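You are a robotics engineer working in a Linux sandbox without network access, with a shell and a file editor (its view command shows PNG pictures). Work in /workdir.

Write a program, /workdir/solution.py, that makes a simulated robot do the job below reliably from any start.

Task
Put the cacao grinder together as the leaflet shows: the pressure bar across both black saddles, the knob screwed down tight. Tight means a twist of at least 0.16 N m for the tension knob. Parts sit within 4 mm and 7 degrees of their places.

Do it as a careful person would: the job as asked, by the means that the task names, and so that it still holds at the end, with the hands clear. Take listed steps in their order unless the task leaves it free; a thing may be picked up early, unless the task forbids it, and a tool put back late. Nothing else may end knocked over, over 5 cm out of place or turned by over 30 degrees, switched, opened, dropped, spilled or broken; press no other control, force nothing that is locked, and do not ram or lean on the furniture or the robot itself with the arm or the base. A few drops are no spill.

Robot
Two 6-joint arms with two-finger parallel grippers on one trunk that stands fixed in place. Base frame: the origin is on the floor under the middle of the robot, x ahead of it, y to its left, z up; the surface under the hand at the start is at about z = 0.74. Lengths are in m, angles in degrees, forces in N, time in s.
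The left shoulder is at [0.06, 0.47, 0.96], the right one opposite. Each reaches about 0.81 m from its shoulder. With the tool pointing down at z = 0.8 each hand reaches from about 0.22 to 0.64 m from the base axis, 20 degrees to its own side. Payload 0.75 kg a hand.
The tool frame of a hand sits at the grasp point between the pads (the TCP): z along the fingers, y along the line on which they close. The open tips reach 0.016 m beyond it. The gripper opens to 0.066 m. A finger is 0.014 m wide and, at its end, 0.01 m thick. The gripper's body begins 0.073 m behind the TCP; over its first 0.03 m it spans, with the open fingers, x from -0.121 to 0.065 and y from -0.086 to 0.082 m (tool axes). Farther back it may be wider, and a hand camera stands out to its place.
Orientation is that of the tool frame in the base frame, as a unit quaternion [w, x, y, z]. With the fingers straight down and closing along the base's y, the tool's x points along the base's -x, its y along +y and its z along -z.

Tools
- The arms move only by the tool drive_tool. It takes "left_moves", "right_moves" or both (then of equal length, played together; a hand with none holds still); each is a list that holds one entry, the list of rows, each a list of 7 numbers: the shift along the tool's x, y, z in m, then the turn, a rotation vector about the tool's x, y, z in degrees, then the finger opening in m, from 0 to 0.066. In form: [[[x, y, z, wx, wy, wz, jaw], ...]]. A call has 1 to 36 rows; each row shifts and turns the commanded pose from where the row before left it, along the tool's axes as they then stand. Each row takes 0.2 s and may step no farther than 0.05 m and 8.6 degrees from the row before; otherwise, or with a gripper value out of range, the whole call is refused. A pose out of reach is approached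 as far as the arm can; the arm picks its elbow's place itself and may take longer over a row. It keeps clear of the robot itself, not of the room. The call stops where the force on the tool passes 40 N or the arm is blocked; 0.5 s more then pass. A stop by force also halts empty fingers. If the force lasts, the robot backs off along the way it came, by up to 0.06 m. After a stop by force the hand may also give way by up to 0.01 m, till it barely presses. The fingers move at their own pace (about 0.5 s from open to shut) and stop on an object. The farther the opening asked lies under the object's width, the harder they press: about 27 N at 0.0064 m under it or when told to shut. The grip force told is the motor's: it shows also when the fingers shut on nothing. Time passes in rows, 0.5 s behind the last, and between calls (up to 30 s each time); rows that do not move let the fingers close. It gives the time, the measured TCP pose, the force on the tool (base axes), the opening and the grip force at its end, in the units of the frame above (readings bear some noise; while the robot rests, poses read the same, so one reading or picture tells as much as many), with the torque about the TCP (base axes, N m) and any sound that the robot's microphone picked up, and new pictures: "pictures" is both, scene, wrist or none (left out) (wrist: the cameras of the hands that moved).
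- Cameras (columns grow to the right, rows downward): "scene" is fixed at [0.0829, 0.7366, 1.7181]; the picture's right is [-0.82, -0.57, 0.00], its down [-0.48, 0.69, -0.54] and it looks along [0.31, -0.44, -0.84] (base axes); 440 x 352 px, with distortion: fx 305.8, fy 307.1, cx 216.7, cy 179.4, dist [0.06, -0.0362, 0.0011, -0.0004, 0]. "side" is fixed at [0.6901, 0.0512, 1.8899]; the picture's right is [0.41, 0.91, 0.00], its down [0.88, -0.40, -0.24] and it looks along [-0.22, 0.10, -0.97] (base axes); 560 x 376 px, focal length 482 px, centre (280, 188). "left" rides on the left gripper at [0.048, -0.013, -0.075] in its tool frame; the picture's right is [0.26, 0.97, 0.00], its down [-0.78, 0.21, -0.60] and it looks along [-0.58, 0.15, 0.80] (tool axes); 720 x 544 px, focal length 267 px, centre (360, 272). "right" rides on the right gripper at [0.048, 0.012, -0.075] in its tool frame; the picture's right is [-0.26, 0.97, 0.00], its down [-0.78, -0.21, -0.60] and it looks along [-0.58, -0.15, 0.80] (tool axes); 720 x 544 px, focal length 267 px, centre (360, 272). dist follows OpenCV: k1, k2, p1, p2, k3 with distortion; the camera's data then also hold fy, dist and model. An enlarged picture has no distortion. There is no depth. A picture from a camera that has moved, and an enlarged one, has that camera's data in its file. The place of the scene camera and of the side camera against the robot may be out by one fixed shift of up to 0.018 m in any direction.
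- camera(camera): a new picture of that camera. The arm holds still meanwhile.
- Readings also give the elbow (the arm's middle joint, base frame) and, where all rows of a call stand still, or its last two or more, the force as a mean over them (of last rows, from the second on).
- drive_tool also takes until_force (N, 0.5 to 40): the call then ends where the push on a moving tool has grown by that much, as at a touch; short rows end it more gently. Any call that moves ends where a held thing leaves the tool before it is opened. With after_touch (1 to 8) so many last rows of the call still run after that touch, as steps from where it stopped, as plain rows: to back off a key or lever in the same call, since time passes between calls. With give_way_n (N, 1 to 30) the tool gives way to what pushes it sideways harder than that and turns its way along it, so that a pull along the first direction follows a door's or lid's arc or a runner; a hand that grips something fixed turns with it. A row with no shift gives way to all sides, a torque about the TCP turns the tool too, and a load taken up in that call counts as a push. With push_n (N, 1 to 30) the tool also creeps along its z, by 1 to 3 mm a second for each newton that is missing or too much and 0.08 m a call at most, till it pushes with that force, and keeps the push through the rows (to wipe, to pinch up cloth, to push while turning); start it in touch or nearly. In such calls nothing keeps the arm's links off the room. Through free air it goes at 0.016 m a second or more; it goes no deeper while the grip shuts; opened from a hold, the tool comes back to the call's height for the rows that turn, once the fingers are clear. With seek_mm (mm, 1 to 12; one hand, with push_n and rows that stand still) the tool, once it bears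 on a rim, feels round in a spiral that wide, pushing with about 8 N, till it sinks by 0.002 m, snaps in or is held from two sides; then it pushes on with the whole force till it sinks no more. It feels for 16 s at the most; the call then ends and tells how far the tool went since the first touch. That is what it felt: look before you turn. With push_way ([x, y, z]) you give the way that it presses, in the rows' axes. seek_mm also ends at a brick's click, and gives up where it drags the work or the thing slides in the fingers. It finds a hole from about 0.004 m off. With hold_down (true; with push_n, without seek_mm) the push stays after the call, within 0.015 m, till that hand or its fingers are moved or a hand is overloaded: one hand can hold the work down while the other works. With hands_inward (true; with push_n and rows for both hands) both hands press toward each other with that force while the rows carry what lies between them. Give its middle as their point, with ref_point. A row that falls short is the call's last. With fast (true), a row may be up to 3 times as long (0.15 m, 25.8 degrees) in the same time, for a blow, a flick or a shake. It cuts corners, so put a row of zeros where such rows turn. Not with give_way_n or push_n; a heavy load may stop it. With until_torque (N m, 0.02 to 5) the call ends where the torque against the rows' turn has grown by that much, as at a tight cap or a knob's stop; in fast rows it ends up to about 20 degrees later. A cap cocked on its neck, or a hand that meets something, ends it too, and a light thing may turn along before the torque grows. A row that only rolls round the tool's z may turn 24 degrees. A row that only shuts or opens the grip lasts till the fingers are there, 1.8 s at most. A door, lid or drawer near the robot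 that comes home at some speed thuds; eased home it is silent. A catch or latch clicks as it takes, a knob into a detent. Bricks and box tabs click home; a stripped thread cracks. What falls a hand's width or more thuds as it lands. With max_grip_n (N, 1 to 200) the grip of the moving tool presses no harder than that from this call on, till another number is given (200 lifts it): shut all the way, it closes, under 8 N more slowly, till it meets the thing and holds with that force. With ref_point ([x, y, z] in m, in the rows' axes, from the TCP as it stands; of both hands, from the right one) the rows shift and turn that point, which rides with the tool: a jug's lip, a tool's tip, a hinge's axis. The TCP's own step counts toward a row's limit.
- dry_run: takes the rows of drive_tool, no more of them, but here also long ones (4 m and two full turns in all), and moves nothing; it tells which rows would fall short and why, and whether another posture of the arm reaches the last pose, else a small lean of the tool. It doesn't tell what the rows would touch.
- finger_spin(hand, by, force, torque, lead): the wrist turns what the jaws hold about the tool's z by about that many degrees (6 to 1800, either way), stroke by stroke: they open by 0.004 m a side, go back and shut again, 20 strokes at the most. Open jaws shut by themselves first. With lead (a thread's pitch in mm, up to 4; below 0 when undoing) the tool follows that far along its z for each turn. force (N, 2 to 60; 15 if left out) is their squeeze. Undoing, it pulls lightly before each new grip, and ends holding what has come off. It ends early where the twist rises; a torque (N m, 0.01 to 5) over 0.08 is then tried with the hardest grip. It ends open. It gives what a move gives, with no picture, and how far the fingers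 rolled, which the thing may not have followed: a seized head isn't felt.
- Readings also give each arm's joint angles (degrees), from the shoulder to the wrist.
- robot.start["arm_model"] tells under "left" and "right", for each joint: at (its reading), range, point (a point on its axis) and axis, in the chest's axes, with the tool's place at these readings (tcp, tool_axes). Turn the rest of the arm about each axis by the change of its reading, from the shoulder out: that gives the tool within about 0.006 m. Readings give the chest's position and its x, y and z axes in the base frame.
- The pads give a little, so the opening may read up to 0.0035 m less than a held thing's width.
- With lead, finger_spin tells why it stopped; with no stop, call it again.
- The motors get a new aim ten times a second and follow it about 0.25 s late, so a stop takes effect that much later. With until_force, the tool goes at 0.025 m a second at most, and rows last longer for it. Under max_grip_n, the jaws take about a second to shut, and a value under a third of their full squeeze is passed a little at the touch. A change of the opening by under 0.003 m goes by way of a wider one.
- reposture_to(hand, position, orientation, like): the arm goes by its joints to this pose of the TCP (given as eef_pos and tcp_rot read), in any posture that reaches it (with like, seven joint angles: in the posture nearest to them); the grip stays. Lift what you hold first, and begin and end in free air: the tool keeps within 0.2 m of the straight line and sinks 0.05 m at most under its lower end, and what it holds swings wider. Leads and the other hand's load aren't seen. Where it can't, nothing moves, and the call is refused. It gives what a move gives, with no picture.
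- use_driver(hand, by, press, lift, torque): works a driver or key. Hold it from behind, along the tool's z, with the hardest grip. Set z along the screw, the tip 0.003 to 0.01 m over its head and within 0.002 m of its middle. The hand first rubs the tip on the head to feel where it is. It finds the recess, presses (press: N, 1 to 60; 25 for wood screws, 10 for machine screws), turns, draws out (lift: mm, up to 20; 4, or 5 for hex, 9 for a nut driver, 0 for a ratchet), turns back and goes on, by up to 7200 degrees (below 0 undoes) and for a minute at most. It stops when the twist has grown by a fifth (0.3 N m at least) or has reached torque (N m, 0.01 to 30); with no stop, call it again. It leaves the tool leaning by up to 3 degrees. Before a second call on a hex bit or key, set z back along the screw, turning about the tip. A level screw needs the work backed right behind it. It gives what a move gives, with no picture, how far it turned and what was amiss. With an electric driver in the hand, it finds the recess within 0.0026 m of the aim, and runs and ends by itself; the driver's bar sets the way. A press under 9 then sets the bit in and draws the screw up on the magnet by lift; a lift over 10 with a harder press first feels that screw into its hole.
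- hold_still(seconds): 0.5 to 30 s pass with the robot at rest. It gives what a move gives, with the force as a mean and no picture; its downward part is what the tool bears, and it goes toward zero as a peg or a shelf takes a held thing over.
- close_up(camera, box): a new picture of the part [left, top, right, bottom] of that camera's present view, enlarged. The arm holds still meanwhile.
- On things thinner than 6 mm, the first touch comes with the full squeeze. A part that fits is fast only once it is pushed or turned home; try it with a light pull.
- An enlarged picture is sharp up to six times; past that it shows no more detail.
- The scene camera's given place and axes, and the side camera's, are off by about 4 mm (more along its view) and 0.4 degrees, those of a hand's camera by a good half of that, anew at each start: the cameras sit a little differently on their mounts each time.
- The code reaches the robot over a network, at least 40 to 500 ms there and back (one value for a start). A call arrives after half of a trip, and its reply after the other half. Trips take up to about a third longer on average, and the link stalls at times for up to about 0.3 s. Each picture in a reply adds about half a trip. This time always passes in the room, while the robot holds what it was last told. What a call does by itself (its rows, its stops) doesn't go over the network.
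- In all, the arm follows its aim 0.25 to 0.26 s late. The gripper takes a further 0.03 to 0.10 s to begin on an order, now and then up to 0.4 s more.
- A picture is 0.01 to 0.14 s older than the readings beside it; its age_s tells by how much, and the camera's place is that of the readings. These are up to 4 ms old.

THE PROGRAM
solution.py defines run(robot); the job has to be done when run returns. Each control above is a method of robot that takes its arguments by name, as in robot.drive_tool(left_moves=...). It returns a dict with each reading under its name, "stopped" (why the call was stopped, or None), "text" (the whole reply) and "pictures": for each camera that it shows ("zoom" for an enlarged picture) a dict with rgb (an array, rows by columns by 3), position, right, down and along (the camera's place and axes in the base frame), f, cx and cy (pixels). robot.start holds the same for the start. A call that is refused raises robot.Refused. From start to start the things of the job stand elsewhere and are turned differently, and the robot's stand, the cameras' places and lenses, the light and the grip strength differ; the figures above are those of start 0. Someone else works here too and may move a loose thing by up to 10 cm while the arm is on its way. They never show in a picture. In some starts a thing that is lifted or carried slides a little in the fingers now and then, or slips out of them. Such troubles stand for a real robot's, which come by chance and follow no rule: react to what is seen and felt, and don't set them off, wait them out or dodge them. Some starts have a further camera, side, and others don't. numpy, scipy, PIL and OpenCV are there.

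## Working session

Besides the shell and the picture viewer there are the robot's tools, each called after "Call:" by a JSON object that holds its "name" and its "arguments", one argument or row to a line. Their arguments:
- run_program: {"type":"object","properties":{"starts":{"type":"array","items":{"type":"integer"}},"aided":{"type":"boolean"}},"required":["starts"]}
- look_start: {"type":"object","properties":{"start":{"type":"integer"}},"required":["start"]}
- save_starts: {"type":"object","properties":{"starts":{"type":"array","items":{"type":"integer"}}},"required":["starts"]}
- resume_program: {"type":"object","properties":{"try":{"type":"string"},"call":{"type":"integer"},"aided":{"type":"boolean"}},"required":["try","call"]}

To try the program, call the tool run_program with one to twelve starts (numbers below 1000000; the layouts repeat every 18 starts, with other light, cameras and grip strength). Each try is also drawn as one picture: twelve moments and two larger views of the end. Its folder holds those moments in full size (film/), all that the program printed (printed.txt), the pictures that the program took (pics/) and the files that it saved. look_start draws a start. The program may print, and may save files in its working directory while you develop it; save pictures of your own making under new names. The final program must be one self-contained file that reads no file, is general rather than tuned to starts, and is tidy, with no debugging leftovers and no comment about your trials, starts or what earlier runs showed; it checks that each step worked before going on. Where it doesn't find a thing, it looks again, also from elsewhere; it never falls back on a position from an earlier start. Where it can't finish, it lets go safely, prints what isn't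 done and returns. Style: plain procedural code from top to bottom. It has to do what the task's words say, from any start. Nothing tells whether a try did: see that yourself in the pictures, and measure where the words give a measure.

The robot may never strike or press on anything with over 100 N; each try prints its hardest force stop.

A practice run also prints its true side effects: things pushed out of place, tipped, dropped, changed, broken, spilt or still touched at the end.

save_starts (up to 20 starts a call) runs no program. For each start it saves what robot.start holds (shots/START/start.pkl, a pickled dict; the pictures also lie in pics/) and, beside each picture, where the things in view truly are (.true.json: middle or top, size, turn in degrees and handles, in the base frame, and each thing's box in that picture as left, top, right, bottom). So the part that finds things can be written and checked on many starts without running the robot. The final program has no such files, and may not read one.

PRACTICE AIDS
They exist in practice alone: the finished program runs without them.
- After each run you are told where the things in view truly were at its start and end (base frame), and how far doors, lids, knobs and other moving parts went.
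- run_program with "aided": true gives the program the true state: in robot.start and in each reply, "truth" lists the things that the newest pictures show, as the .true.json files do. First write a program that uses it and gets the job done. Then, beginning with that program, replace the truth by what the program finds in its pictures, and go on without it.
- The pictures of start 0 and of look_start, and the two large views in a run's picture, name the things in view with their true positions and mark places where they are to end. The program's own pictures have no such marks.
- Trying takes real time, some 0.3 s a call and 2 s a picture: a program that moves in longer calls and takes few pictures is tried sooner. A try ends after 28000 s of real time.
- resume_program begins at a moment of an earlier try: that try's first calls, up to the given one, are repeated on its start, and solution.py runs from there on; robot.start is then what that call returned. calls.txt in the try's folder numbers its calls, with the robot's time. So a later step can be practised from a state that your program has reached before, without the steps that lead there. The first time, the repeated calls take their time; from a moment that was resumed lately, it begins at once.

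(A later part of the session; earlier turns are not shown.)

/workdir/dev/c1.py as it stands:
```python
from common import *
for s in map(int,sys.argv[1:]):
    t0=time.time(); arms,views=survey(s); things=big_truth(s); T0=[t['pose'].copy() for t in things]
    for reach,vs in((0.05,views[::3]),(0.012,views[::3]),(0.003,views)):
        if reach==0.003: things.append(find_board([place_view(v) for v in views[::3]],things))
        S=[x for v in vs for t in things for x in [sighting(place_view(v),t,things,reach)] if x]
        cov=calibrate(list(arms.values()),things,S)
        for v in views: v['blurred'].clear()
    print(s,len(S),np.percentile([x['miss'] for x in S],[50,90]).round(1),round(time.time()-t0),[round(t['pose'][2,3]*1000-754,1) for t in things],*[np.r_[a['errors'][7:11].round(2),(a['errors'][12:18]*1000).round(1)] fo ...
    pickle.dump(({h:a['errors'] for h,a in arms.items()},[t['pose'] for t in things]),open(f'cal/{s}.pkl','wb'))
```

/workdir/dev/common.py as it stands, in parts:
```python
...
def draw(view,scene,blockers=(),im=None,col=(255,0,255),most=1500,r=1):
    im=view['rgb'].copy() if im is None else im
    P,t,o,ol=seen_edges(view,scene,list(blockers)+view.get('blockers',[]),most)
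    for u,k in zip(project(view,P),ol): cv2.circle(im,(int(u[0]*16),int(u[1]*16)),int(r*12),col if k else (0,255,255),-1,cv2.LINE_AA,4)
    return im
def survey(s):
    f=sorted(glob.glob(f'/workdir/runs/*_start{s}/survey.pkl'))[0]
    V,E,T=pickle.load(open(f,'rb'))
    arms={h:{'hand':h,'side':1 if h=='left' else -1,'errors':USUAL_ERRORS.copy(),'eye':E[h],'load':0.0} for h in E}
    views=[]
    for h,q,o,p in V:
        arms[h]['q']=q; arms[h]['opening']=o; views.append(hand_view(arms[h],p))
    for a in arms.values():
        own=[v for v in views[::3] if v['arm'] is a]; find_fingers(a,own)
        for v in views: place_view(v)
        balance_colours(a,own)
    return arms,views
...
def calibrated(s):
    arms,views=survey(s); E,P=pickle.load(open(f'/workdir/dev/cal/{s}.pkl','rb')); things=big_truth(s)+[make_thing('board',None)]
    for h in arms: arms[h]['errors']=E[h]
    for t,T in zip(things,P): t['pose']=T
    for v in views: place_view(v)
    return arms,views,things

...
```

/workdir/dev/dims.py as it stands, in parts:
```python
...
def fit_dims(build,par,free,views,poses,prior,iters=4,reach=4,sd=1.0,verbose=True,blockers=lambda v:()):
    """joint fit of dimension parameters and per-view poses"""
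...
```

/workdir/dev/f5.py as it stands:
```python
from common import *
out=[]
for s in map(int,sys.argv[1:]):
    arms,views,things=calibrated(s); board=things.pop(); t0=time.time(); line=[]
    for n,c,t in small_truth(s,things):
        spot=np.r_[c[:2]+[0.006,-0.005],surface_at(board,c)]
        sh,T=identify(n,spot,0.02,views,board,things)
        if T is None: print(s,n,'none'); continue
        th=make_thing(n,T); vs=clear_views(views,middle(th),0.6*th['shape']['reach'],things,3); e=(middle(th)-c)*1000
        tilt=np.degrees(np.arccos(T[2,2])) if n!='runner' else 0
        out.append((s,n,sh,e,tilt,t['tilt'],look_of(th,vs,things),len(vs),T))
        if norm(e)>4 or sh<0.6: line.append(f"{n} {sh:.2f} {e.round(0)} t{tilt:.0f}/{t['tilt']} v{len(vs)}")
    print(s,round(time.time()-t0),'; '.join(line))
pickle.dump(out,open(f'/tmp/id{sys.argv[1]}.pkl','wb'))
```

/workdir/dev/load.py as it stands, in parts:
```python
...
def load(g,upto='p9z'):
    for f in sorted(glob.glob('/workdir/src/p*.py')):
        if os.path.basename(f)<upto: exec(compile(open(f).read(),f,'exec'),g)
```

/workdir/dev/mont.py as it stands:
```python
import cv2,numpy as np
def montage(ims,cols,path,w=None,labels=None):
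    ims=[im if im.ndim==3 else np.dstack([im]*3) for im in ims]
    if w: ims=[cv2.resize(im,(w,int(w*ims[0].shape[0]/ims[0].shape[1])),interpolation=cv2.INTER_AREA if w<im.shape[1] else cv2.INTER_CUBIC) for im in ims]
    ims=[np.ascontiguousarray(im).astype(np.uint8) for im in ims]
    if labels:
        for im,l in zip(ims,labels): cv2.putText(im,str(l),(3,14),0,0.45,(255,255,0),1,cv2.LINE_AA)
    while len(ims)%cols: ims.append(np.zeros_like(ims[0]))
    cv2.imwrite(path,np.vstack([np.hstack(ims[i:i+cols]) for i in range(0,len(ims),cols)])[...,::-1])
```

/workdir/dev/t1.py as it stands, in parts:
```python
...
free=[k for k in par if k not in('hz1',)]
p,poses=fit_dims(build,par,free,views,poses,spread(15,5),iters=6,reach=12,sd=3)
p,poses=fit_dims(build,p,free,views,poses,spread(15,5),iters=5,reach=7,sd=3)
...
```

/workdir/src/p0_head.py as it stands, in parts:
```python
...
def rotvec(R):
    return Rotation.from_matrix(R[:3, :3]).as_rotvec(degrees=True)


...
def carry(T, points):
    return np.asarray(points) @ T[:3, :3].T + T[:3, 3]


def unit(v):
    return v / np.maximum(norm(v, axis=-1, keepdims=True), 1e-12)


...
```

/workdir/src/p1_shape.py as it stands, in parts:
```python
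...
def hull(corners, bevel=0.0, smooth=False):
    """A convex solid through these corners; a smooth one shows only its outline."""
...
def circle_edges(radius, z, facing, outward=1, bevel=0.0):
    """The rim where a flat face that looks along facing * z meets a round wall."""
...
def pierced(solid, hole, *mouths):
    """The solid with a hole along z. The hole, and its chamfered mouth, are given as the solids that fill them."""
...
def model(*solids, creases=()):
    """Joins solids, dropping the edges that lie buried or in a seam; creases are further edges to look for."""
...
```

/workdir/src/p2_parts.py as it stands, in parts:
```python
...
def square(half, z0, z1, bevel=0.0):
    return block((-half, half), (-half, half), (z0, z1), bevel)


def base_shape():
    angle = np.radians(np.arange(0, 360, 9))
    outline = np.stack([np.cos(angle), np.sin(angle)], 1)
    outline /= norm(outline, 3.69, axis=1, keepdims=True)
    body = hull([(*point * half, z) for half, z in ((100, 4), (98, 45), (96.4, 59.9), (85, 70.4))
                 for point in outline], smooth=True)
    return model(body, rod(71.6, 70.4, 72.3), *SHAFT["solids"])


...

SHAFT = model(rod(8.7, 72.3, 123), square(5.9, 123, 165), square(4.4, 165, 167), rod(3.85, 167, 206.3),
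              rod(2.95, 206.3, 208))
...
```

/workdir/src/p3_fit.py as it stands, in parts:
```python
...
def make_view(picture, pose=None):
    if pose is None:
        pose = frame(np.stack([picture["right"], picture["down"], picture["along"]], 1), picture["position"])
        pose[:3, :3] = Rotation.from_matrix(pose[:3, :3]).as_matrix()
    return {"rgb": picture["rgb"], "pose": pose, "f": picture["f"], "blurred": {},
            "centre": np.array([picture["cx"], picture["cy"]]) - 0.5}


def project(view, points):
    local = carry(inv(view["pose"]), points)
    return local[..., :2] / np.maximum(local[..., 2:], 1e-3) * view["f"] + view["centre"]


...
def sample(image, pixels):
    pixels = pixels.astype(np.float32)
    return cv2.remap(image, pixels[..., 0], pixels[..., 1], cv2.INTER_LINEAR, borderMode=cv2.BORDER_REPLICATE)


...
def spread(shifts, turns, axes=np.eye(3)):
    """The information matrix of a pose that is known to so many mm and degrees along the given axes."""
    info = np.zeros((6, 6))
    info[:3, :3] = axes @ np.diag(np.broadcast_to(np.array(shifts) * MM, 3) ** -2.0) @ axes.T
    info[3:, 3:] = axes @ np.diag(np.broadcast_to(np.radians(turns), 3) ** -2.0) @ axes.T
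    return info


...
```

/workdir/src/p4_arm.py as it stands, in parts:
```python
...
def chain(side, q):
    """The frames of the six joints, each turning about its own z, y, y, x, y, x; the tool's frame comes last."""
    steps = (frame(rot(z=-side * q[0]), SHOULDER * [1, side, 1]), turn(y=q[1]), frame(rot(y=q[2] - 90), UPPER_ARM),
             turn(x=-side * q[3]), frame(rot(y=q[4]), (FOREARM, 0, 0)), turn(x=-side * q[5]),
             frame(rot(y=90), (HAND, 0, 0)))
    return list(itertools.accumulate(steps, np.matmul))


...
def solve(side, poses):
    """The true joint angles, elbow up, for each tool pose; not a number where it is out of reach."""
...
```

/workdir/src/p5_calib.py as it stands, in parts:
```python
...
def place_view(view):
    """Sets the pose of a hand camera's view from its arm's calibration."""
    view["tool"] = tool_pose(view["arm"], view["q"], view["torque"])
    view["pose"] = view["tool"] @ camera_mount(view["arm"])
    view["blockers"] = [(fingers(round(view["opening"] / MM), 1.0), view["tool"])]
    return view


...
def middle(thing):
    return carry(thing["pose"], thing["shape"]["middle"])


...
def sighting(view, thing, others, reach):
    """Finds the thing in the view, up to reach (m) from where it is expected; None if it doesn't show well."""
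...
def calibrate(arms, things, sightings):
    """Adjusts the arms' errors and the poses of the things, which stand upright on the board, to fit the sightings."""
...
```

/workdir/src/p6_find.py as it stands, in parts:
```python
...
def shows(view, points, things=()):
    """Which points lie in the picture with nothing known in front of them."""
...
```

```bash
cd /workdir/dev; cat > c5.py <<'EOF'
from common import *
import collections
R=collections.defaultdict(list); B=collections.defaultdict(list)
for s in map(int,sys.argv[1:]):
    arms,views,things=calibrated(s)
    for i,v in enumerate(views):
        for t in things[:3]:
            x=sighting(v,t,things,0.003)
            if x:
                T=v['pose']@x['seen']; d=carry(T,t['shape']['middle'])-middle(t); w=unit(middle(t)-v['pose'][:3,3])
                r=np.r_[(d-w*(d@w))@v['pose'][:3,:2]*1000,d@w*1000,rotvec(T@inv(t['pose'])),x['share']]
                R[i//3,t['name'],i%3>0].append(r); B[t['name'],i%3>0].append(r)
        v['blurred'].clear()
for k in sorted(R):
    if len(R[k])>=4 and not k[2]: print(k,len(R[k]),np.median(R[k],0).round(1),np.std(R[k],0)[:3].round(1))
for k in sorted(B): print(k,len(B[k]),np.median(B[k],0).round(2),np.std(B[k],0).round(2))
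EOF
python3 c5.py 0 2 3 4 6 8 9 10 11 12 | sed 's/  */ /g'
```

```text
(0, 'base', False) 8 [ 0.7 -0.7 -0. -0.1 -0.3 0.1 0.7] [0.7 1.5 1.6]
(0, 'drum', False) 8 [ 0.9 -0.5 -0.5 -0.6 -0.3 0. 0.8] [0.3 0.6 1.3]
(1, 'base', False) 5 [-0.4 0.6 -0.6 0.2 0.1 0.1 0.8] [0.6 0.5 1.4]
(1, 'drum', False) 10 [-0.2 0.7 -0.2 0. 0.2 0. 0.8] [0.3 0.4 0.8]
(2, 'base', False) 10 [-0.5 -0.5 -0.8 -0.1 -0. -0.2 0.9] [0.6 0.4 1.4]
(2, 'cradle', False) 8 [-0.5 -0.1 0.9 -0.1 -0. -0.1 0.8] [0.3 0.2 0.5]
(2, 'drum', False) 10 [-0.3 -0.3 0.3 0.2 -0.1 0. 0.7] [0.2 0.3 0.6]
(3, 'base', False) 10 [ 0.4 -0.7 0.4 0.1 -0.6 -0.1 0.8] [0.6 0.8 1. ]
(3, 'cradle', False) 5 [ 0.6 -0.6 0.4 0. 0.1 -0.1 0.7] [0.4 0.4 0.5]
(3, 'drum', False) 8 [ 0.5 -0.7 1.2 -0.3 -0.1 0. 0.8] [0.4 0.5 0.6]
(4, 'base', False) 10 [-0.6 1.3 -0.2 0.2 -0.3 0.1 0.8] [0.7 1.1 2. ]
(4, 'cradle', False) 10 [-1. 0. 0.7 0. 0.2 0.1 0.6] [0.5 0.6 0.6]
(5, 'base', False) 10 [ 0.7 -0.5 -0.2 0.5 -0.8 0.1 0.8] [0.3 0.6 0.9]
(5, 'cradle', False) 10 [-0. 0.8 0.6 0.1 -0. 0.1 0.7] [0.6 0.3 0.7]
(5, 'drum', False) 8 [ 1.1 0.3 0.9 -0.2 -0.1 0. 0.8] [0.7 0.6 0.6]
(6, 'base', False) 10 [-0.4 -0.1 -1. 0.2 -0.1 0. 0.8] [0.3 0.4 1.6]
(6, 'cradle', False) 10 [-0.7 0.4 0.4 0.1 -0.1 0. 0.8] [0.6 0.2 0.7]
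(6, 'drum', False) 5 [-0.5 -0. 0.2 -0.1 -0.3 -0. 0.6] [0.3 0.4 0.8]
(7, 'base', False) 10 [ 0.4 -0.2 -0.6 0.3 0.3 0.1 0.9] [0.4 0.4 0.7]
(7, 'cradle', False) 10 [ 0.1 -0.6 -0.7 -0.1 -0.1 0.1 0.7] [0.3 0.4 1. ]
(7, 'drum', False) 10 [ 0.3 -0.1 0.4 0.3 0.2 0. 0.7] [0.3 0.3 1. ]
(8, 'base', False) 10 [-0.7 0.1 -1.8 -0.3 0.1 -0.1 0.8] [0.4 0.2 0.4]
(8, 'cradle', False) 10 [-0.8 0.6 0.6 0. 0. -0.1 0.7] [0.2 0.3 0.5]
(8, 'drum', False) 4 [ 0.2 0. -1.1 -0.1 0.1 -0. 0.8] [0.4 0.2 0.3]
(9, 'base', False) 10 [-0.3 -0.3 -0. -0.2 0.4 0.1 0.7] [0.4 0.4 1.1]
(9, 'cradle', False) 6 [ 0. -0.9 -0.1 -0. -0.1 0.1 0.7] [0.3 0.5 0.1]
(9, 'drum', False) 7 [-0.6 -0.7 0.8 0.1 0.1 -0. 0.8] [0.3 0.4 0.8]
(11, 'base', False) 10 [ 0.1 -1.4 0. 0.8 -0.4 -0.7 0.8] [0.7 0.5 2.1]
(11, 'cradle', False) 10 [ 1. -0.7 0.7 0. 0.2 0.1 0.6] [0.5 0.3 0.6]
(11, 'drum', False) 9 [ 0.5 -0.2 0.6 -0.1 0.2 0. 0.7] [0.3 0.3 0.7]
(12, 'base', False) 10 [-0.1 0.1 0.1 0.2 -0.6 -0.1 0.7] [0.4 0.6 1.8]
(12, 'cradle', False) 10 [ 0.3 0.8 0.7 -0. 0. 0. 0.7] [0.3 0.4 0.4]
(13, 'base', False) 10 [ 1. 0.5 -0.4 0.3 -0.1 0. 0.9] [0.8 0.6 1.8]
(13, 'cradle', False) 10 [ 0.5 0.4 0.6 0.1 -0.2 0. 0.7] [0.4 0.2 0.6]
(13, 'drum', False) 5 [ 0.1 0.3 0.1 -0.2 -0.2 -0. 0.6] [0.5 0.4 0.5]
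(14, 'cradle', False) 9 [-0.2 -0.3 0.2 0.2 -0.1 -0.1 0.8] [0.8 0.6 0.4]
(15, 'base', False) 9 [ 0.2 -1.1 0.2 -0. 0.6 -0.1 0.8] [0.5 1.5 0.5]
(15, 'cradle', False) 9 [-0.1 -0.1 0.7 0.2 -0.1 -0.1 0.7] [0.3 0.5 1.1]
(16, 'base', False) 10 [ 2. -0.4 -0.9 0.5 -0.2 0.1 0.7] [0.6 0.4 1.1]
(16, 'cradle', False) 9 [ 0.7 0.4 0.8 0.1 -0. 0.1 0.7] [0.3 0.4 0.9]
(16, 'drum', False) 10 [ 1.7 0.9 1.1 -0.7 -0. 0. 0.8] [0.7 0.5 0.4]
('base', False) 145 [ 0.02 -0.26 -0.41 0.12 -0.08 -0.03 0.79] [0.86 1.03 1.59 0.41 0.48 0.32 0.07]
('base', True) 166 [-0.14 -0.1 0.02 0.03 -0.03 -0.07 0.74] [0.94 1.05 2.25 0.42 0.41 0.36 0.12]
('cradle', False) 129 [-0.05 0.03 0.57 0.05 -0.01 0.03 0.72] [0.75 0.7 0.77 0.13 0.18 0.12 0.06]
('cradle', True) 146 [ 0.04 0.04 0.3 0.04 -0.01 0.01 0.75] [1.07 0.58 0.78 0.21 0.19 0.15 0.09]
('drum', False) 98 [ 0.18 -0.09 0.5 -0.08 0.02 0. 0.74] [0.8 0.7 0.98 0.39 0.24 0.02 0.08]
('drum', True) 76 [-0.31 -0.21 -0.3 -0.04 0.03 0. 0.65] [0.87 0.77 1.33 0.41 0.39 0.04 0.1 ]
```

```bash
cd /workdir/dev; cat > c6.py <<'EOF'
from common import *
V,E,T=pickle.load(open('/workdir/runs/009_start2/survey.pkl','rb'))
print({k:v for k,v in V[3][3].items() if k!='rgb'})
for i in range(0,51,3):
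    h,q,o,p=V[i]; side=1 if h=='left' else -1
    print(i//3,*[(solve(side,make_view(V[i+k][3])['pose']@inv(E[h]))-q).round(2) for k in range(3)])
EOF
python3 c6.py | sed 's/  */ /g'
```

```text
{'position': array([0.495, 0.606, 1.11 ]), 'right': array([-0.255, 0.967, -0.028]), 'down': array([0.723, 0.21 , 0.658]), 'along': array([ 0.642, 0.147, -0.753]), 'f': 266.9, 'cx': 360.0, 'cy': 272.0, 'age_s': 0.049}
0 [-0.04 0.02 0.05 0.03 -0.12 0.01] [-0.25 0.2 0.02 0.04 -0.28 -0.14] [-0.26 0.22 -0.01 0.04 -0.29 -0.15]
1 [-0.02 -0.01 0.01 0.05 -0.01 -0.04] [ 0.01 0.15 -0.22 0.05 0.01 0.11] [ 0.01 0.15 -0.24 0.05 0.02 0.11]
2 [-0.02 -0.09 0.17 0.01 -0.15 0.01] [ 0.05 -0.15 0.18 0.01 -0.18 0.23] [ 0.04 -0.17 0.21 0.02 -0.2 0.23]
3 [ 0. -0.06 0.14 -0. -0.13 -0.05] [ 0.05 -0.09 0.37 0.12 0.05 -0.02] [ 0.06 -0.08 0.36 0.13 0.11 -0.01]
4 [ 0.02 -0.12 0.3 -0.02 -0.26 -0.02] [ 0.11 -0.01 0.09 -0.08 -0.29 0.06] [ 0.13 0. 0.02 -0.09 -0.27 0.1 ]
5 [ 0.07 -0.23 0.38 -0.07 -0.19 0.18] [ 0.04 -0.27 0.41 -0.22 -0.07 0.38] [ 0.03 -0.29 0.44 -0.23 -0.07 0.38]
6 [ 0. -0.12 0.23 -0.03 -0.18 0.02] [-0.02 -0.08 0.17 0.14 -0.28 -0.11] [-0.03 -0.08 0.17 0.16 -0.38 -0.13]
7 [ 0.21 -0.36 0.8 -0.23 -0.52 0.38] [ 0.2 -0.31 0.74 -0.3 -0.61 0.58] [ 0.19 -0.28 0.7 -0.3 -0.59 0.58]
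8 [ 0.37 -0.18 0.18 -0.01 -0.26 0.34] [ 0.35 -0.2 0.22 0.04 -0.25 0.21] [ 0.35 -0.2 0.22 0.04 -0.24 0.21]
9 [ 0.25 -0.35 0.73 -0.17 -0.49 0.35] [ 0.27 -0.09 0.2 -0.38 -0.4 0.36] [ 0.26 -0.09 0.22 -0.39 -0.42 0.34]
10 [ 0.04 -0.08 0.14 -0. -0.23 0.07] [ 0.21 -0. 0.17 -0.02 -0.33 0.18] [ 0.2 0.01 0.15 -0.02 -0.34 0.17]
11 [ 0.04 -0.15 0.24 -0.04 -0.23 -0. ] [ 0.11 -0.08 0.16 -0.13 -0.22 0.09] [ 0.11 -0.02 0.04 -0.14 -0.23 0.1 ]
12 [ 0.08 -0.17 0.32 -0.13 -0.24 0.09] [ 0.07 -0.29 0.59 -0.25 -0.51 0.2 ] [ 0.07 -0.29 0.59 -0.26 -0.51 0.2 ]
13 [ 0.01 -0.12 0.28 0.02 -0.28 -0.06] [-0.1 -0.02 0.12 0.28 -0.37 -0.23] [-0.09 -0.01 0.09 0.29 -0.36 -0.22]
14 [ 0.01 -0.19 0.32 0.04 -0.23 -0.03] [-0.01 -0.18 0.3 0.03 0.05 -0.07] [-0.02 -0.19 0.3 0.03 0.06 -0.08]
15 [ 0.04 -0.24 0.46 -0.21 -0.32 0.12] [ 0.04 -0.22 0.51 -0.23 -0.53 0.21] [ 0.05 -0.21 0.49 -0.23 -0.52 0.24]
16 [ 0.01 -0.03 0.02 -0.05 0.17 -0.05] [ 0.03 -0.01 0.03 -0.07 0.49 -0.2 ] [ 0.07 -0.01 0.03 -0.06 0.54 -0.22]
```

```bash
cd /workdir/dev; cat > c6.py <<'EOF'
from common import *
for run in('009_start2','009_start4'):
  V,E,T=pickle.load(open(f'/workdir/runs/{run}/survey.pkl','rb'))
  print(repr(V[3][3]['position'].tolist()),V[3][3]['right'].tolist())
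  for i in range(0,51,6):
    h,q,o,p=V[i]; side=1 if h=='left' else -1; T=chain(side,q)[-1]; C=make_view(p)['pose']; D=C@inv(T@E[h])
    d=C[:3,3]-(T@E[h])[:3,3]
    print(i//3,(d*1000).round(1),(d@T[:3,:3]*1000).round(1),rotvec(D).round(2),(rotvec(D)@T[:3,:3]).round(2),q.round(0))
EOF
python3 c6.py | sed 's/  */ /g'
```

```text
[0.4947, 0.6061, 1.1096] [-0.255, 0.9666, -0.0281]
0 [ 0.1 0.2 -0.4] [-0.1 0.2 0.4] [-0. -0.06 0.05] [ 0. -0.06 -0.05] [-29. -10. 103. 0. 86. -29.]
2 [-0.1 0.2 -0.1] [0.1 0.2 0.1] [-0.04 -0.07 0.04] [ 0.04 -0.07 -0.04] [19. 26. 56. -0. 88. 19.]
4 [-0.2 0.1 -0.6] [0.3 0.2 0.5] [-0.05 -0.06 -0.03] [ 0.05 -0.05 0.04] [60. 28. 54. 0. 84. 60.]
6 [-0.2 0.2 -0.2] [0.2 0.3 0. ] [-0.03 -0.06 0.01] [ 0.03 -0.06 -0. ] [42. 28. 56. -1. 68. 42.]
8 [-1. -2.3 0.4] [-2. 1.5 0.5] [-0.06 -0.11 0.04] [-0.11 0.07 0. ] [ 6. 1. 94. 23. 74. -148.]
10 [-0.2 0.2 -0.4] [0.2 0.2 0.4] [ 0.09 -0.15 -0.02] [-0.09 -0.15 0.02] [ 32. -7. 101. -0. 87. 32.]
12 [-0.6 -0.1 -0.2] [ 0.6 -0.2 -0.1] [ 0.03 -0.15 0.07] [-0.08 -0.13 -0.06] [ 57. 25. 60. -19. 78. 69.]
14 [-0.5 0. -0.1] [0.5 0. 0. ] [ 0.07 -0.08 0.05] [-0.07 -0.08 -0.04] [17. 29. 53. -0. 93. 17.]
16 [-0.3 -0.3 0. ] [-0.1 0.4 -0.2] [-0.14 0.07 0.1 ] [-0.17 0. -0.07] [ 40. 18. 72. 17. 72. -103.]
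[0.4977, 0.6057, 1.1108] [-0.2552, 0.9666, -0.0235]
0 [-0.5 0.1 -0.1] [0.5 0.1 0.1] [0.01 0.08 0.02] [-0.01 0.08 -0.02] [-29. -10. 103. -0. 87. -29.]
2 [-0.2 0.1 -0.1] [0.2 0.1 0. ] [ 0.03 0.05 -0.04] [-0.03 0.05 0.04] [19. 27. 54. -0. 89. 19.]
4 [-0.2 0.2 -0.1] [0.2 0.2 0.1] [-0.02 0.1 -0.02] [ 0.02 0.11 -0.01] [60. 30. 50. -0. 85. 60.]
6 [-0.5 0.3 -0. ] [ 0.5 0.3 -0.2] [ 0.01 0.08 -0.04] [0. 0.08 0.02] [42. 28. 56. -1. 68. 42.]
8 [ 1. 2.2 -0.6] [ 2. -1.5 -0.1] [0.07 0.04 0.04] [ 0.08 0.02 -0.04] [ 6. 1. 94. 23. 74. -148.]
10 [-0.5 0.3 -0.2] [0.5 0.3 0.2] [-0. -0.11 -0.01] [ 0. -0.11 0.01] [ 32. -7. 101. -0. 87. 32.]
12 [-0.7 0.7 -0.4] [0.9 0.5 0.1] [-0.07 -0.14 -0.06] [ 0.06 -0.16 0.01] [ 58. 25. 60. -18. 78. 69.]
14 [-0.4 0.2 0.1] [ 0.4 0.2 -0.2] [-0.04 -0.12 -0.11] [ 0.05 -0.12 0.1 ] [17. 29. 52. -0. 94. 17.]
16 [ 0.6 -1. -0.1] [ 1.1 0.3 -0.3] [ 0.15 0.08 -0.05] [ 0.08 -0.13 0.09] [ 40. 18. 71. 17. 72. -103.]
```

```bash
cd /workdir/dev; python3 - <<'EOF'
s=open('common.py').read()
s=s.replace('''    for h,q,o,p in V:
        arms[h]['q']=q;''','''    for i,(h,q,o,p) in enumerate(V):
        sv=lambda p:solve(arms[h]['side'],make_view(p)['pose']@inv(E[h]))
        arms[h]['q']=q+sv(p)-sv(V[i-i%3][3]);''')
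open('common.py','w').write(s)
EOF
python3 c1.py 0 1 2 3 4 5 6 7 8 > /tmp/a0.txt & python3 c1.py 9 10 11 12 13 14 15 16 17 > /tmp/b0.txt; wait; cat /tmp/a0.txt | sed 's/np.float..//g; s/  */ /g' | cut -c1-110; sed -i 's/and not k\[2\]/and k[2] and k[1]=="cradle"/' c5.py; python3 c5.py 0 2 3 4 6 8 9 10 11 12 | sed 's/  */ /g'
```

```text
0 110 [1.6 3.1] 9 [(1.2), (-0.5), (-0.2), (-0.5)] [-0.01 0.04 0.31 0.06 0.1 -0.1 1.8 0. -0.4 0. ] [ 0.04 0.11 
1 93 [3.2 7. ] 9 [(1.2), (-1.1), (0.4), (-0.5)] [ 0.03 0.04 0.75 0.74 -0.9 2.8 2.2 -0.3 -0.4 -0.3 ] [ 0.01 0.0
2 122 [1.8 3.3] 10 [(1.2), (-1.1), (0.1), (-0.2)] [ 0.01 0.03 0.21 0.1 -0.3 -1.5 1.3 -0.5 0.2 0.1 ] [ 0.03 0.0
3 125 [1.5 3.1] 8 [(1.2), (-0.4), (-0.5), (-0.3)] [ 0.01 0.09 0.16 0.17 0.5 -0.6 2.7 -0.1 -0.2 -0.1 ] [-0.04 0
4 127 [1.9 4. ] 9 [(1.2), (0.9), (-1.5), (-0.6)] [-0. 0.1 0.34 0.2 3.7 3.4 0.3 -0.1 -0. -0.4 ] [ 0.01 0.07 -0.
5 125 [2.2 4.1] 8 [(1.2), (-1.0), (0.2), (-0.5)] [ 0. 0.09 0.18 0.24 -0.2 3.5 3. -0.3 -0.3 -0.2 ] [-0.12 0.15 
6 120 [2. 3.] 8 [(1.1), (-0.3), (-0.5), (-0.4)] [-0. 0.03 0.17 0.05 1.1 0.8 1.6 -0.1 -0.3 -0.1 ] [ 0.02 0.11 -
7 121 [1.7 3.4] 8 [(0.6), (-1.4), (0.6), (0.1)] [ 0.03 0.03 0.36 -0.05 1.6 -0.5 4.2 -0.2 -0.1 -0.2 ] [ 0.03 0.
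8 121 [1.6 3.2] 7 [(1.4), (-0.7), (-0.3), (-0.4)] [-0. -0.01 0.36 0.28 0.6 1.1 1.5 0.1 -0.2 -0. ] [ 0.07 0.11 
(2, 'cradle', True) 8 [-0. -0.2 0.5 0. -0. -0. 0.8] [0.3 0.1 0.2]
(3, 'cradle', True) 5 [-0.2 0.6 0.1 0.1 -0. 0.1 0.8] [0.1 0.3 0.3]
(4, 'cradle', True) 16 [ 0.1 0.4 0.6 0.1 -0. 0. 0.8] [0.2 0.3 0.6]
(5, 'cradle', True) 14 [ 0. -0.2 0.5 -0. 0. -0. 0.8] [0.2 0.2 0.4]
(6, 'cradle', True) 14 [ 0.1 0.1 0.5 0.1 -0. 0. 0.8] [0.2 0.1 0.4]
(7, 'cradle', True) 8 [-0. 0.2 0.3 0.1 0.1 0. 0.8] [0.2 0.2 0.8]
(8, 'cradle', True) 10 [ 0.1 -0.1 0.6 0. 0. -0. 0.8] [0.2 0.2 0.4]
(11, 'cradle', True) 17 [-0.1 -0. 0.7 0. -0. 0. 0.7] [0.2 0.2 0.5]
(12, 'cradle', True) 15 [-0.1 -0.2 0.7 0. 0.1 0. 0.7] [0.3 0.2 0.5]
(13, 'cradle', True) 17 [-0.1 -0.1 0.6 0. -0.1 0. 0.8] [0.2 0.1 0.5]
(14, 'cradle', True) 9 [ 0.3 0.1 0.2 0.3 -0.1 0.1 0.8] [0.4 0.3 0.4]
(15, 'cradle', True) 9 [-0.1 0.2 0.5 0.1 -0.1 0. 0.7] [0.4 0.3 0.5]
(16, 'cradle', True) 12 [-0.1 0. 0.5 0.1 -0.1 -0.1 0.8] [0.3 0.1 0.6]
('base', False) 146 [-0.03 -0.38 -0.22 0.1 -0.09 -0. 0.79] [0.72 1. 1.58 0.4 0.46 0.33 0.07]
('base', True) 170 [-0.05 -0.03 -0.21 0.04 0.01 -0.07 0.75] [0.55 0.67 1.96 0.34 0.38 0.36 0.11]
('cradle', False) 130 [-0.01 -0.04 0.57 0.04 -0.01 0.02 0.72] [0.49 0.54 0.7 0.13 0.16 0.12 0.06]
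('cradle', True) 157 [-0.03 0.01 0.51 0.05 -0.02 0. 0.76] [0.27 0.29 0.53 0.14 0.14 0.1 0.04]
('drum', False) 100 [ 0.2 -0.1 0.48 -0.11 0.02 0. 0.74] [0.67 0.69 1.1 0.38 0.26 0.02 0.08]
('drum', True) 78 [-0.05 -0.08 -0.17 -0.05 -0. 0. 0.66] [0.4 0.51 1.29 0.35 0.29 0.03 0.11]
```

```bash
cd /workdir/dev; cat > d1.py <<'EOF'
from dims import *
def build(p):
    angle=np.radians(np.arange(0,360,9)); o=np.stack([np.cos(angle),np.sin(angle)],1); o/=norm(o,p['n'],axis=1,keepdims=True)
    body=hull([(*pt*h,z) for h,z in((p['h0'],p['z0']),(p['h1'],45),(p['h2'],p['z2']),(p['h3'],p['z3'])) for pt in o],smooth=True)
    return model(body,rod(p['rd'],p['z3'],p['zd']),rod(p['rs'],p['zd'],p['za']),square(p['sq'],p['za'],p['zb']),square(4.4,p['zb'],p['zb']+2),rod(3.85,p['zb']+2,p['zt']-1.7),rod(2.95,p['zt']-1.7,p['zt']))
par=dict(n=3.69,h0=100,z0=4,h1=98,h2=96.4,z2=59.9,h3=85,z3=70.4,rd=71.6,zd=72.3,rs=8.7,za=123,sq=5.9,zb=165,zt=208)
def buildd(p):
    return model(pierced(rod(p['R'],p['z0'],p['H']),rod(p['r'],p['z0'],p['H'])),pierced(rod(p['r'],0,p['fl']),rod(9.3,0,p['fl'])),pierced(rod(p['tr'],p['fl'],p['th']-1.2),rod(9.3,p['fl'],p['th']-1.2)),pierced(rod(p['tr']-.6,p['th']-1.2,p['th']),rod(9.3,p['th']-1.2,p['th'])))
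pard=dict(R=95,r=93.1,H=72,z0=0,fl=12,tr=15.75,th=50.4)
k=int(sys.argv[1]); V=[];P=[]
for s in(0,2,3,6,8,9,11,12,13):
    arms,views,things=calibrated(s); use=[things[2],things[3]]
    S=[x for i,v in enumerate(views) if i%3 for t in things for x in [sighting(v,t,things,0.003)] if x]
    for x in S:
        if x['thing']['name'] in('base','drum'): x['weight']=x['weight']*0.25
    calibrate(list(arms.values()),things,S)
    T=things[k]['pose'].copy(); T[2,3]=0.754
    for x in S:
        if x['thing'] is things[k]: v=place_view(x['view']); v['blurred'].clear(); V.append(v); P.append(T.copy())
    print(s,[round(float(t['pose'][2,3])*1000-754,1) for t in things])
b,p=((build,par),(buildd,pard))[k]
par,P=fit_dims(b,p,list(p),V[::2],P[::2],spread((0.4,0.4,0.2),(0.05,0.05,0.3)),iters=4,sd=2.0,verbose=False,blockers=lambda v:v['blockers'])
print({a:round(float(x),2) for a,x in par.items()})
ims=[draw(v,[(b(par),T)],r=0.7) for v,T in list(zip(V[::2],P))[3:30:7]]
montage(ims,2,f'/tmp/m{k}.png')
EOF
python3 d1.py 0 > /tmp/a.txt & python3 d1.py 1 > /tmp/b.txt; wait; cat /tmp/a.txt; tail -1 /tmp/b.txt
```

```text
0 [0.7, -0.1, -0.1, -0.6]
2 [0.6, -0.3, 0.3, -0.6]
3 [0.6, -0.0, -0.3, -0.3]
6 [0.7, -0.0, -0.1, -0.5]
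8 [0.8, -0.1, -0.2, -0.5]
9 [0.7, -0.3, 0.4, -0.8]
11 [0.6, -0.3, 0.2, -0.6]
12 [0.6, -0.2, 0.1, -0.5]
13 [0.4, -0.2, 0.2, -0.4]
{'n': 3.7, 'h0': 99.88, 'z0': 4.73, 'h1': 98.28, 'h2': 96.76, 'z2': 60.24, 'h3': 89.01, 'z3': 67.48, 'rd': 71.93, 'zd': 72.14, 'rs': 8.8, 'za': 122.75, 'sq': 5.91, 'zb': 164.43, 'zt': 207.83}
{'R': 94.93, 'r': 93.44, 'H': 71.4, 'z0': 0.89, 'fl': 12.0, 'tr': 15.69, 'th': 49.78}
```

View /tmp/m0.png

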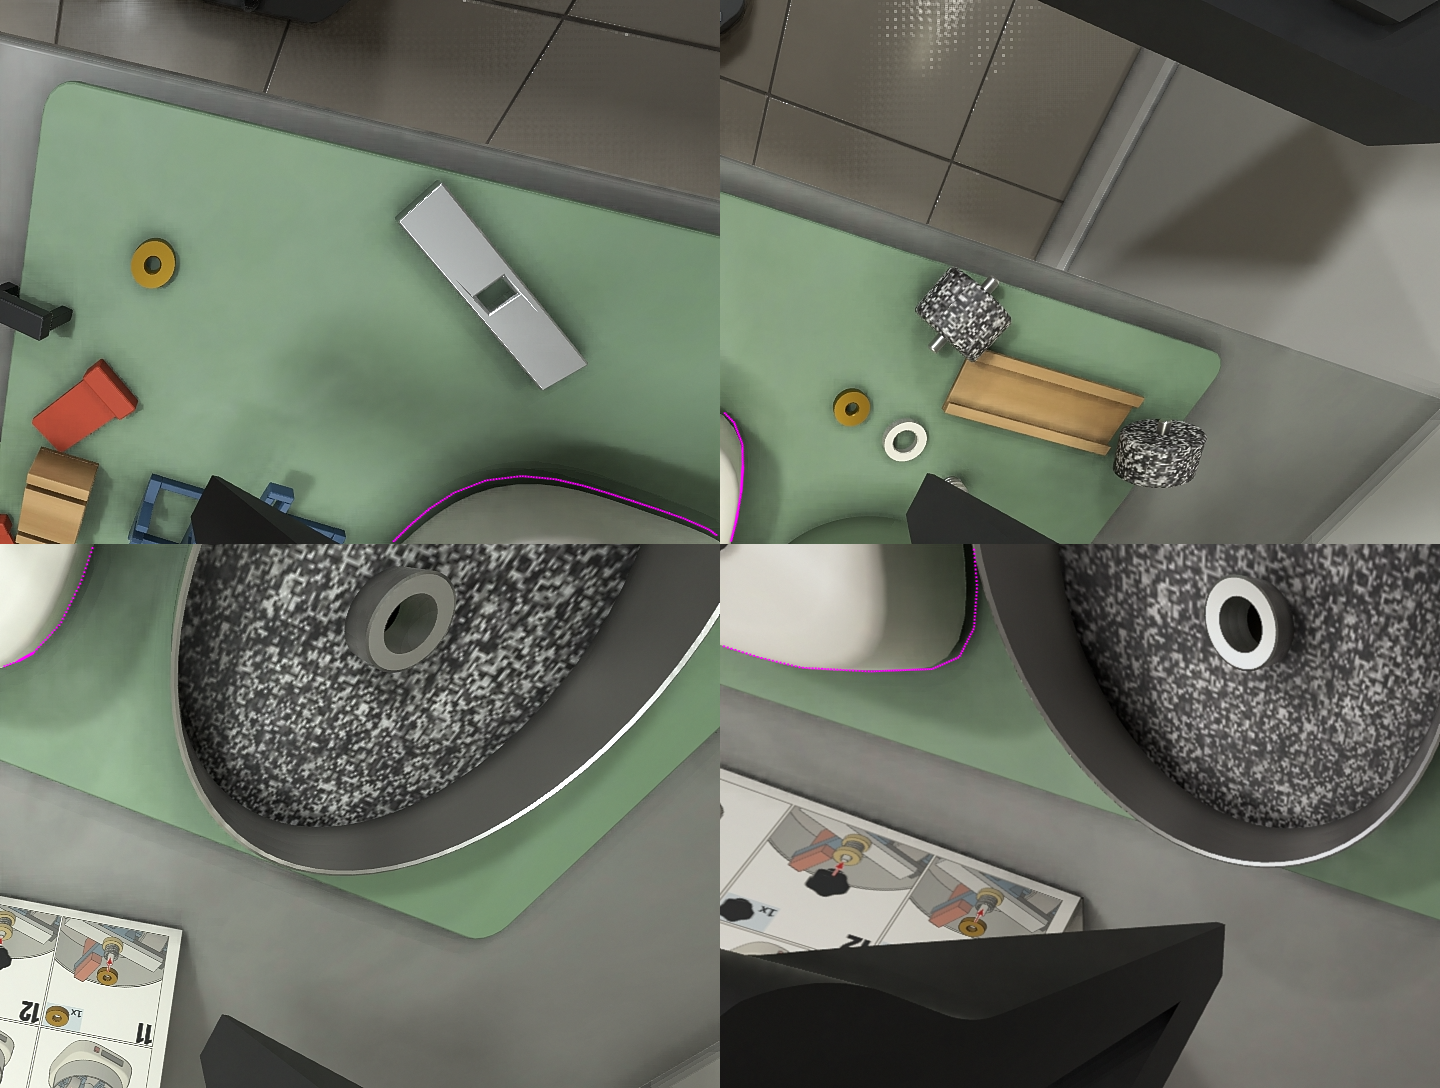

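```bash
cd /workdir; python3 - <<'EOF'
s=open('src/p2_parts.py').read()
s=s.replace("outline, 3.69,","outline, 3.7,").replace("((100, 4), (98, 45), (96.4, 59.9), (85, 70.4))","((99.9, 4.7), (98.3, 45), (96.8, 60.2), (89, 67.5))").replace("rod(71.6, 70.4, 72.3)","rod(72, 67.5, 72)")
s=s.replace('''rod(8.7, 72.3, 123), square(5.9, 123, 165), square(4.4, 165, 167), rod(3.85, 167, 206.3),''','''rod(8.8, 72, 122.8), square(5.9, 122.8, 164.5), square(4.4, 164.5, 166.5), rod(3.85, 166.5, 206.3),''')
open('src/p2_parts.py','w').write(s)
s=open('dev/d1.py').read()
s=s.replace("p['th']-1.2,p['th'])))","p['th']-1.2,p['th'])),creases=[circle_edges(p['r'],p['fl'],1,-1),circle_edges(p['tr'],p['fl'],1)])").replace("pard=dict(R=95,r=93.1,H=72,z0=0,fl=12,tr=15.75,th=50.4)","pard=dict(R=95,r=93.4,H=71.6,z0=0,fl=float(sys.argv[2]),tr=15.75,th=50)").replace("iters=4,","iters=6,reach=12,")
open('dev/d1.py','w').write(s)
EOF
cd dev; python3 d1.py 1 10 > /tmp/a.txt & python3 d1.py 1 15 > /tmp/b.txt; wait; tail -1 /tmp/a.txt; tail -1 /tmp/b.txt
```

```text
{'R': 94.1, 'r': 94.13, 'H': 70.84, 'z0': -0.82, 'fl': 9.01, 'tr': 15.82, 'th': 49.86}
{'R': 94.13, 'r': 94.12, 'H': 70.96, 'z0': -0.62, 'fl': 11.43, 'tr': 15.83, 'th': 49.96}
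```

```bash
cd /workdir/dev; cat > d2.py <<'EOF'
from common import *
zs=np.arange(4,18,0.5); acc=np.zeros((len(zs),2))
for s in(0,2,3,6,8,9):
    arms,views,things=calibrated(s)
    for i,v in enumerate(views):
        x=i%3 and sighting(v,things[1],things,0.003)
        if not x: continue
        T=v['pose']@x['seen']; g=cv2.cvtColor(v['rgb'],cv2.COLOR_RGB2GRAY).astype(np.float32); e=np.abs(cv2.Laplacian(cv2.GaussianBlur(g,(0,0),0.7),-1))
        a=np.radians(np.arange(0,360,0.5))
        P=carry(T,np.stack([93.0*np.cos(a),93.0*np.sin(a),0*a+4],1)*MM); ok=shows(v,P+UP*0.009,[{**things[1],'pose':T}])&(unit(P-v['pose'][:3,3])[:,:2]*unit(P-T[:3,3])[:,:2]).sum(1).__gt__(0.45)
        if ok.sum()<20: continue
        for k,z in enumerate(zs):
            P=carry(T,np.stack([93.4*np.cos(a),93.4*np.sin(a),0*a+z],1)*MM)[ok]; acc[k]+=sample(e,project(v,P)[None]).sum(),ok.sum()
print(np.c_[zs,acc[:,0]/acc[:,1]].round(1).tolist())
EOF
python3 d2.py
```

```text
[[4.0, 18.6], [4.5, 18.5], [5.0, 18.3], [5.5, 18.0], [6.0, 17.5], [6.5, 17.1], [7.0, 17.1], [7.5, 16.8], [8.0, 16.4], [8.5, 16.2], [9.0, 16.2], [9.5, 16.2], [10.0, 16.4], [10.5, 16.4], [11.0, 16.1], [11.5, 15.7], [12.0, 14.4], [12.5, 12.8], [13.0, 11.2], [13.5, 9.3], [14.0, 7.2], [14.5, 5.5], [15.0, 4.4], [15.5, 3.4], [16.0, 2.4], [16.5, 1.7], [17.0, 1.3], [17.5, 1.2]]
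```

```bash
cd /workdir; python3 - <<'EOF'
s=open('src/p2_parts.py').read()
a=s.index('    "drum":'); b=s.index('    "ring":')
s=s[:a]+'''    "drum": model(pierced(rod(95, 0, 71.6), rod(93.3, 0, 71.6)), pierced(rod(93.3, 0, 13.2), rod(9.3, 0, 13.2)),
                  pierced(rod(15.75, 13.2, 48.8), rod(9.3, 13.2, 48.8)), pierced(rod(15.15, 48.8, 50), rod(9.3, 48.8, 50))),
'''+s[b:]
open('src/p2_parts.py','w').write(s)
EOF
cd dev; sed -i 's/if norm(e)>4 or sh<0.6:/if norm(e)>4.5 or sh<0.42:/' f5.py
(python3 c1.py 0 1 2 3 4 5 6 7 8 > /tmp/a0.txt; python3 f5.py 0 1 2 3 4 5 6 7 8 > /tmp/a.txt) & (python3 c1.py 9 10 11 12 13 14 15 16 17 > /tmp/b0.txt; python3 f5.py 9 10 11 12 13 14 15 16 17 > /tmp/b.txt); wait; cat /tmp/a0.txt /tmp/b0.txt | sed 's/np.float..//g; s/  */ /g' | cut -c1-58; cat /tmp/a.txt /tmp/b.txt| sed 's/np.float..//g; s/  */ /g'; cat > f6.py <<'EOF'
from common import *
O=pickle.load(open('/tmp/id0.pkl','rb'))+pickle.load(open('/tmp/id9.pkl','rb'))
for n in sorted({o[1] for o in O}):
    L=np.array([np.r_[o[6],o[2]] for o in O if o[1]==n and norm(o[3])<6]); print(n,len(L),*[np.percentile(c,[0,10,50,90,100]).round(2) for c in L.T])
EOF
python3 f6.py | sed 's/  */ /g'
```

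```text
0 109 [1.6 3.2] 8 [(0.8), (-0.4), (-0.2), (-0.2)] [-0. 0.0
1 93 [3.3 6.7] 8 [(1.0), (-0.8), (0.3), (-0.5)] [ 0.04 0.0
2 121 [1.9 3.4] 7 [(0.9), (-0.7), (-0.1), (-0.1)] [ 0.03 0
3 126 [1.6 3.2] 7 [(0.9), (-0.3), (-0.4), (-0.2)] [ 0.01 0
4 125 [1.7 4. ] 8 [(1.0), (1.0), (-1.4), (-0.6)] [-0.02 0.
5 122 [2.3 4.2] 8 [(1.0), (-0.8), (0.0), (-0.3)] [-0. 0.1 
6 120 [1.9 3.4] 7 [(0.7), (-0.1), (-0.5), (-0.2)] [-0.01 0
7 120 [1.7 3.3] 7 [(0.4), (-1.2), (0.5), (0.2)] [ 0.03 0.0
8 119 [1.6 3.2] 8 [(0.9), (-0.4), (-0.3), (-0.3)] [-0.01 0
9 128 [2. 3.9] 8 [(1.0), (-0.7), (-0.1), (-0.3)] [ 0.05 0.
10 85 [2.1 4.1] 8 [(0.8), (-0.4), (-0.6), (0.2)] [ 0. 0.03
11 127 [1.6 3.5] 8 [(0.8), (-1.0), (0.4), (-0.3)] [ 0.03 0
12 123 [1.5 3.1] 8 [(0.8), (-0.4), (-0.0), (-0.3)] [-0.01 
13 126 [1.4 3.2] 8 [(0.5), (-0.8), (0.4), (-0.1)] [-0.02 0
14 118 [2.1 4.8] 8 [(1.1), (-0.9), (-0.5), (0.2)] [-0.04 0
15 124 [2.1 4. ] 8 [(1.0), (0.4), (-0.9), (-0.5)] [-0.03 0
16 122 [1.7 3.1] 7 [(0.8), (-0.4), (-0.3), (-0.1)] [ 0.03 
17 125 [1.9 4.3] 7 [(1.0), (-0.9), (0.2), (-0.3)] [ 0. 0.1
0 5 saddle 0.49 [-2. -3. -4.] t5/18 v3
1 4 scraper 0.60 [-2. -4. -9.] t88/90 v3; bar 0.43 [-4. -0. -3.] t6/0 v3; spring 0.42 [ -3. 4. -13.] t4/0 v3; saddle 0.61 [ -2. -0. -10.] t1/0 v3; runner 0.38 [12. 6. -2.] t0/8 v3; ring 0.52 [-2. -3. 5.] t2/0 v3
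2 4 saddle 0.50 [-4. 1. -7.] t2/18 v3; saddle 0.43 [ 2. -3. -6.] t3/18 v3
3 spring none
3 4 runner 0.45 [ 1. 4. -4.] t0/8 v2
4 4 runner 0.34 [-17. 4. -2.] t0/0 v2
5 4 scraper 0.37 [13. 8. -1.] t86/97 v3
6 4 
7 5 
8 5 
9 5 scraper 0.46 [ 3. -1. -5.] t83/73 v3
10 4 
11 4 
12 4 
13 4 
14 4 saddle 0.50 [ 2. -3. -5.] t10/18 v3
15 5 
16 4 saddle 0.43 [ 2. -4. -2.] t2/18 v3
17 4 runner 0.39 [ 0. 8. -4.] t0/0 v3
bar 18 [0.21 0.27 0.41 0.5 0.62] [-0.19 -0.12 -0.08 0.01 0.05] [-0.83 -0.57 -0.38 -0.24 -0.12] [0.01 0.02 0.09 0.2 0.22] [0.43 0.6 0.67 0.73 0.75]
holder 7 [-0.02 -0.01 0.03 0.15 0.15] [0.33 0.34 0.37 0.43 0.45] [2.93 2.99 3.1 3.17 3.25] [0.09 0.1 0.14 0.2 0.24] [0.65 0.65 0.7 0.73 0.75]
knob 18 [-0.8 -0.74 -0.6 -0.47 -0.42] [-0.1 -0.09 -0.08 -0.03 -0.01] [-0.51 -0.45 -0.36 -0.27 -0.12] [0.08 0.09 0.12 0.19 0.21] [0.64 0.73 0.81 0.84 0.87]
rest 1 [0.18 0.18 0.18 0.18 0.18] [0.38 0.38 0.38 0.38 0.38] [3.08 3.08 3.08 3.08 3.08] [0.07 0.07 0.07 0.07 0.07] [0.69 0.69 0.69 0.69 0.69]
ring 17 [0.31 0.37 0.5 0.58 0.63] [-0.01 -0.01 0.05 0.12 0.14] [-0.49 -0.32 0.06 0.14 0.17] [0.01 0.03 0.08 0.16 0.33] [0.6 0.62 0.7 0.74 0.81]
runner 33 [-0.58 -0.56 -0.28 -0.16 -0.14] [-0.1 -0.09 -0.07 -0.02 0.05] [-0.19 -0.11 -0. 0.08 0.21] [0.17 0.18 0.22 0.24 0.25] [0.42 0.45 0.5 0.55 0.65]
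saddle 33 [-0.92 -0.78 -0.64 -0.47 -0.32] [-0.12 -0.09 -0.04 0.05 0.14] [-0.5 -0.45 -0.34 -0.2 -0.14] [0.03 0.08 0.17 0.23 0.35] [0.43 0.53 0.75 0.82 0.87]
scraper 33 [-0.56 -0.4 -0.26 -0.1 0.01] [-1.95 -1.9 -1.79 -1.65 -1.59] [5.14 5.44 5.95 6.53 7.08] [0.04 0.05 0.09 0.21 0.29] [0.5 0.63 0.73 0.78 0.82]
seat 36 [-0.59 -0.52 -0.3 -0.1 0.07] [1.69 2.02 2.28 2.35 2.47] [5.27 6.5 7.38 7.83 8.02] [0.05 0.1 0.17 0.34 0.47] [0.66 0.72 0.81 0.85 0.89]
spring 16 [-0.46 -0.33 -0.17 -0.06 -0.03] [0.05 0.07 0.16 0.23 0.26] [-0.13 -0.11 -0.02 0.1 0.18] [0.14 0.16 0.21 0.25 0.26] [0.56 0.65 0.68 0.74 0.8 ]
```

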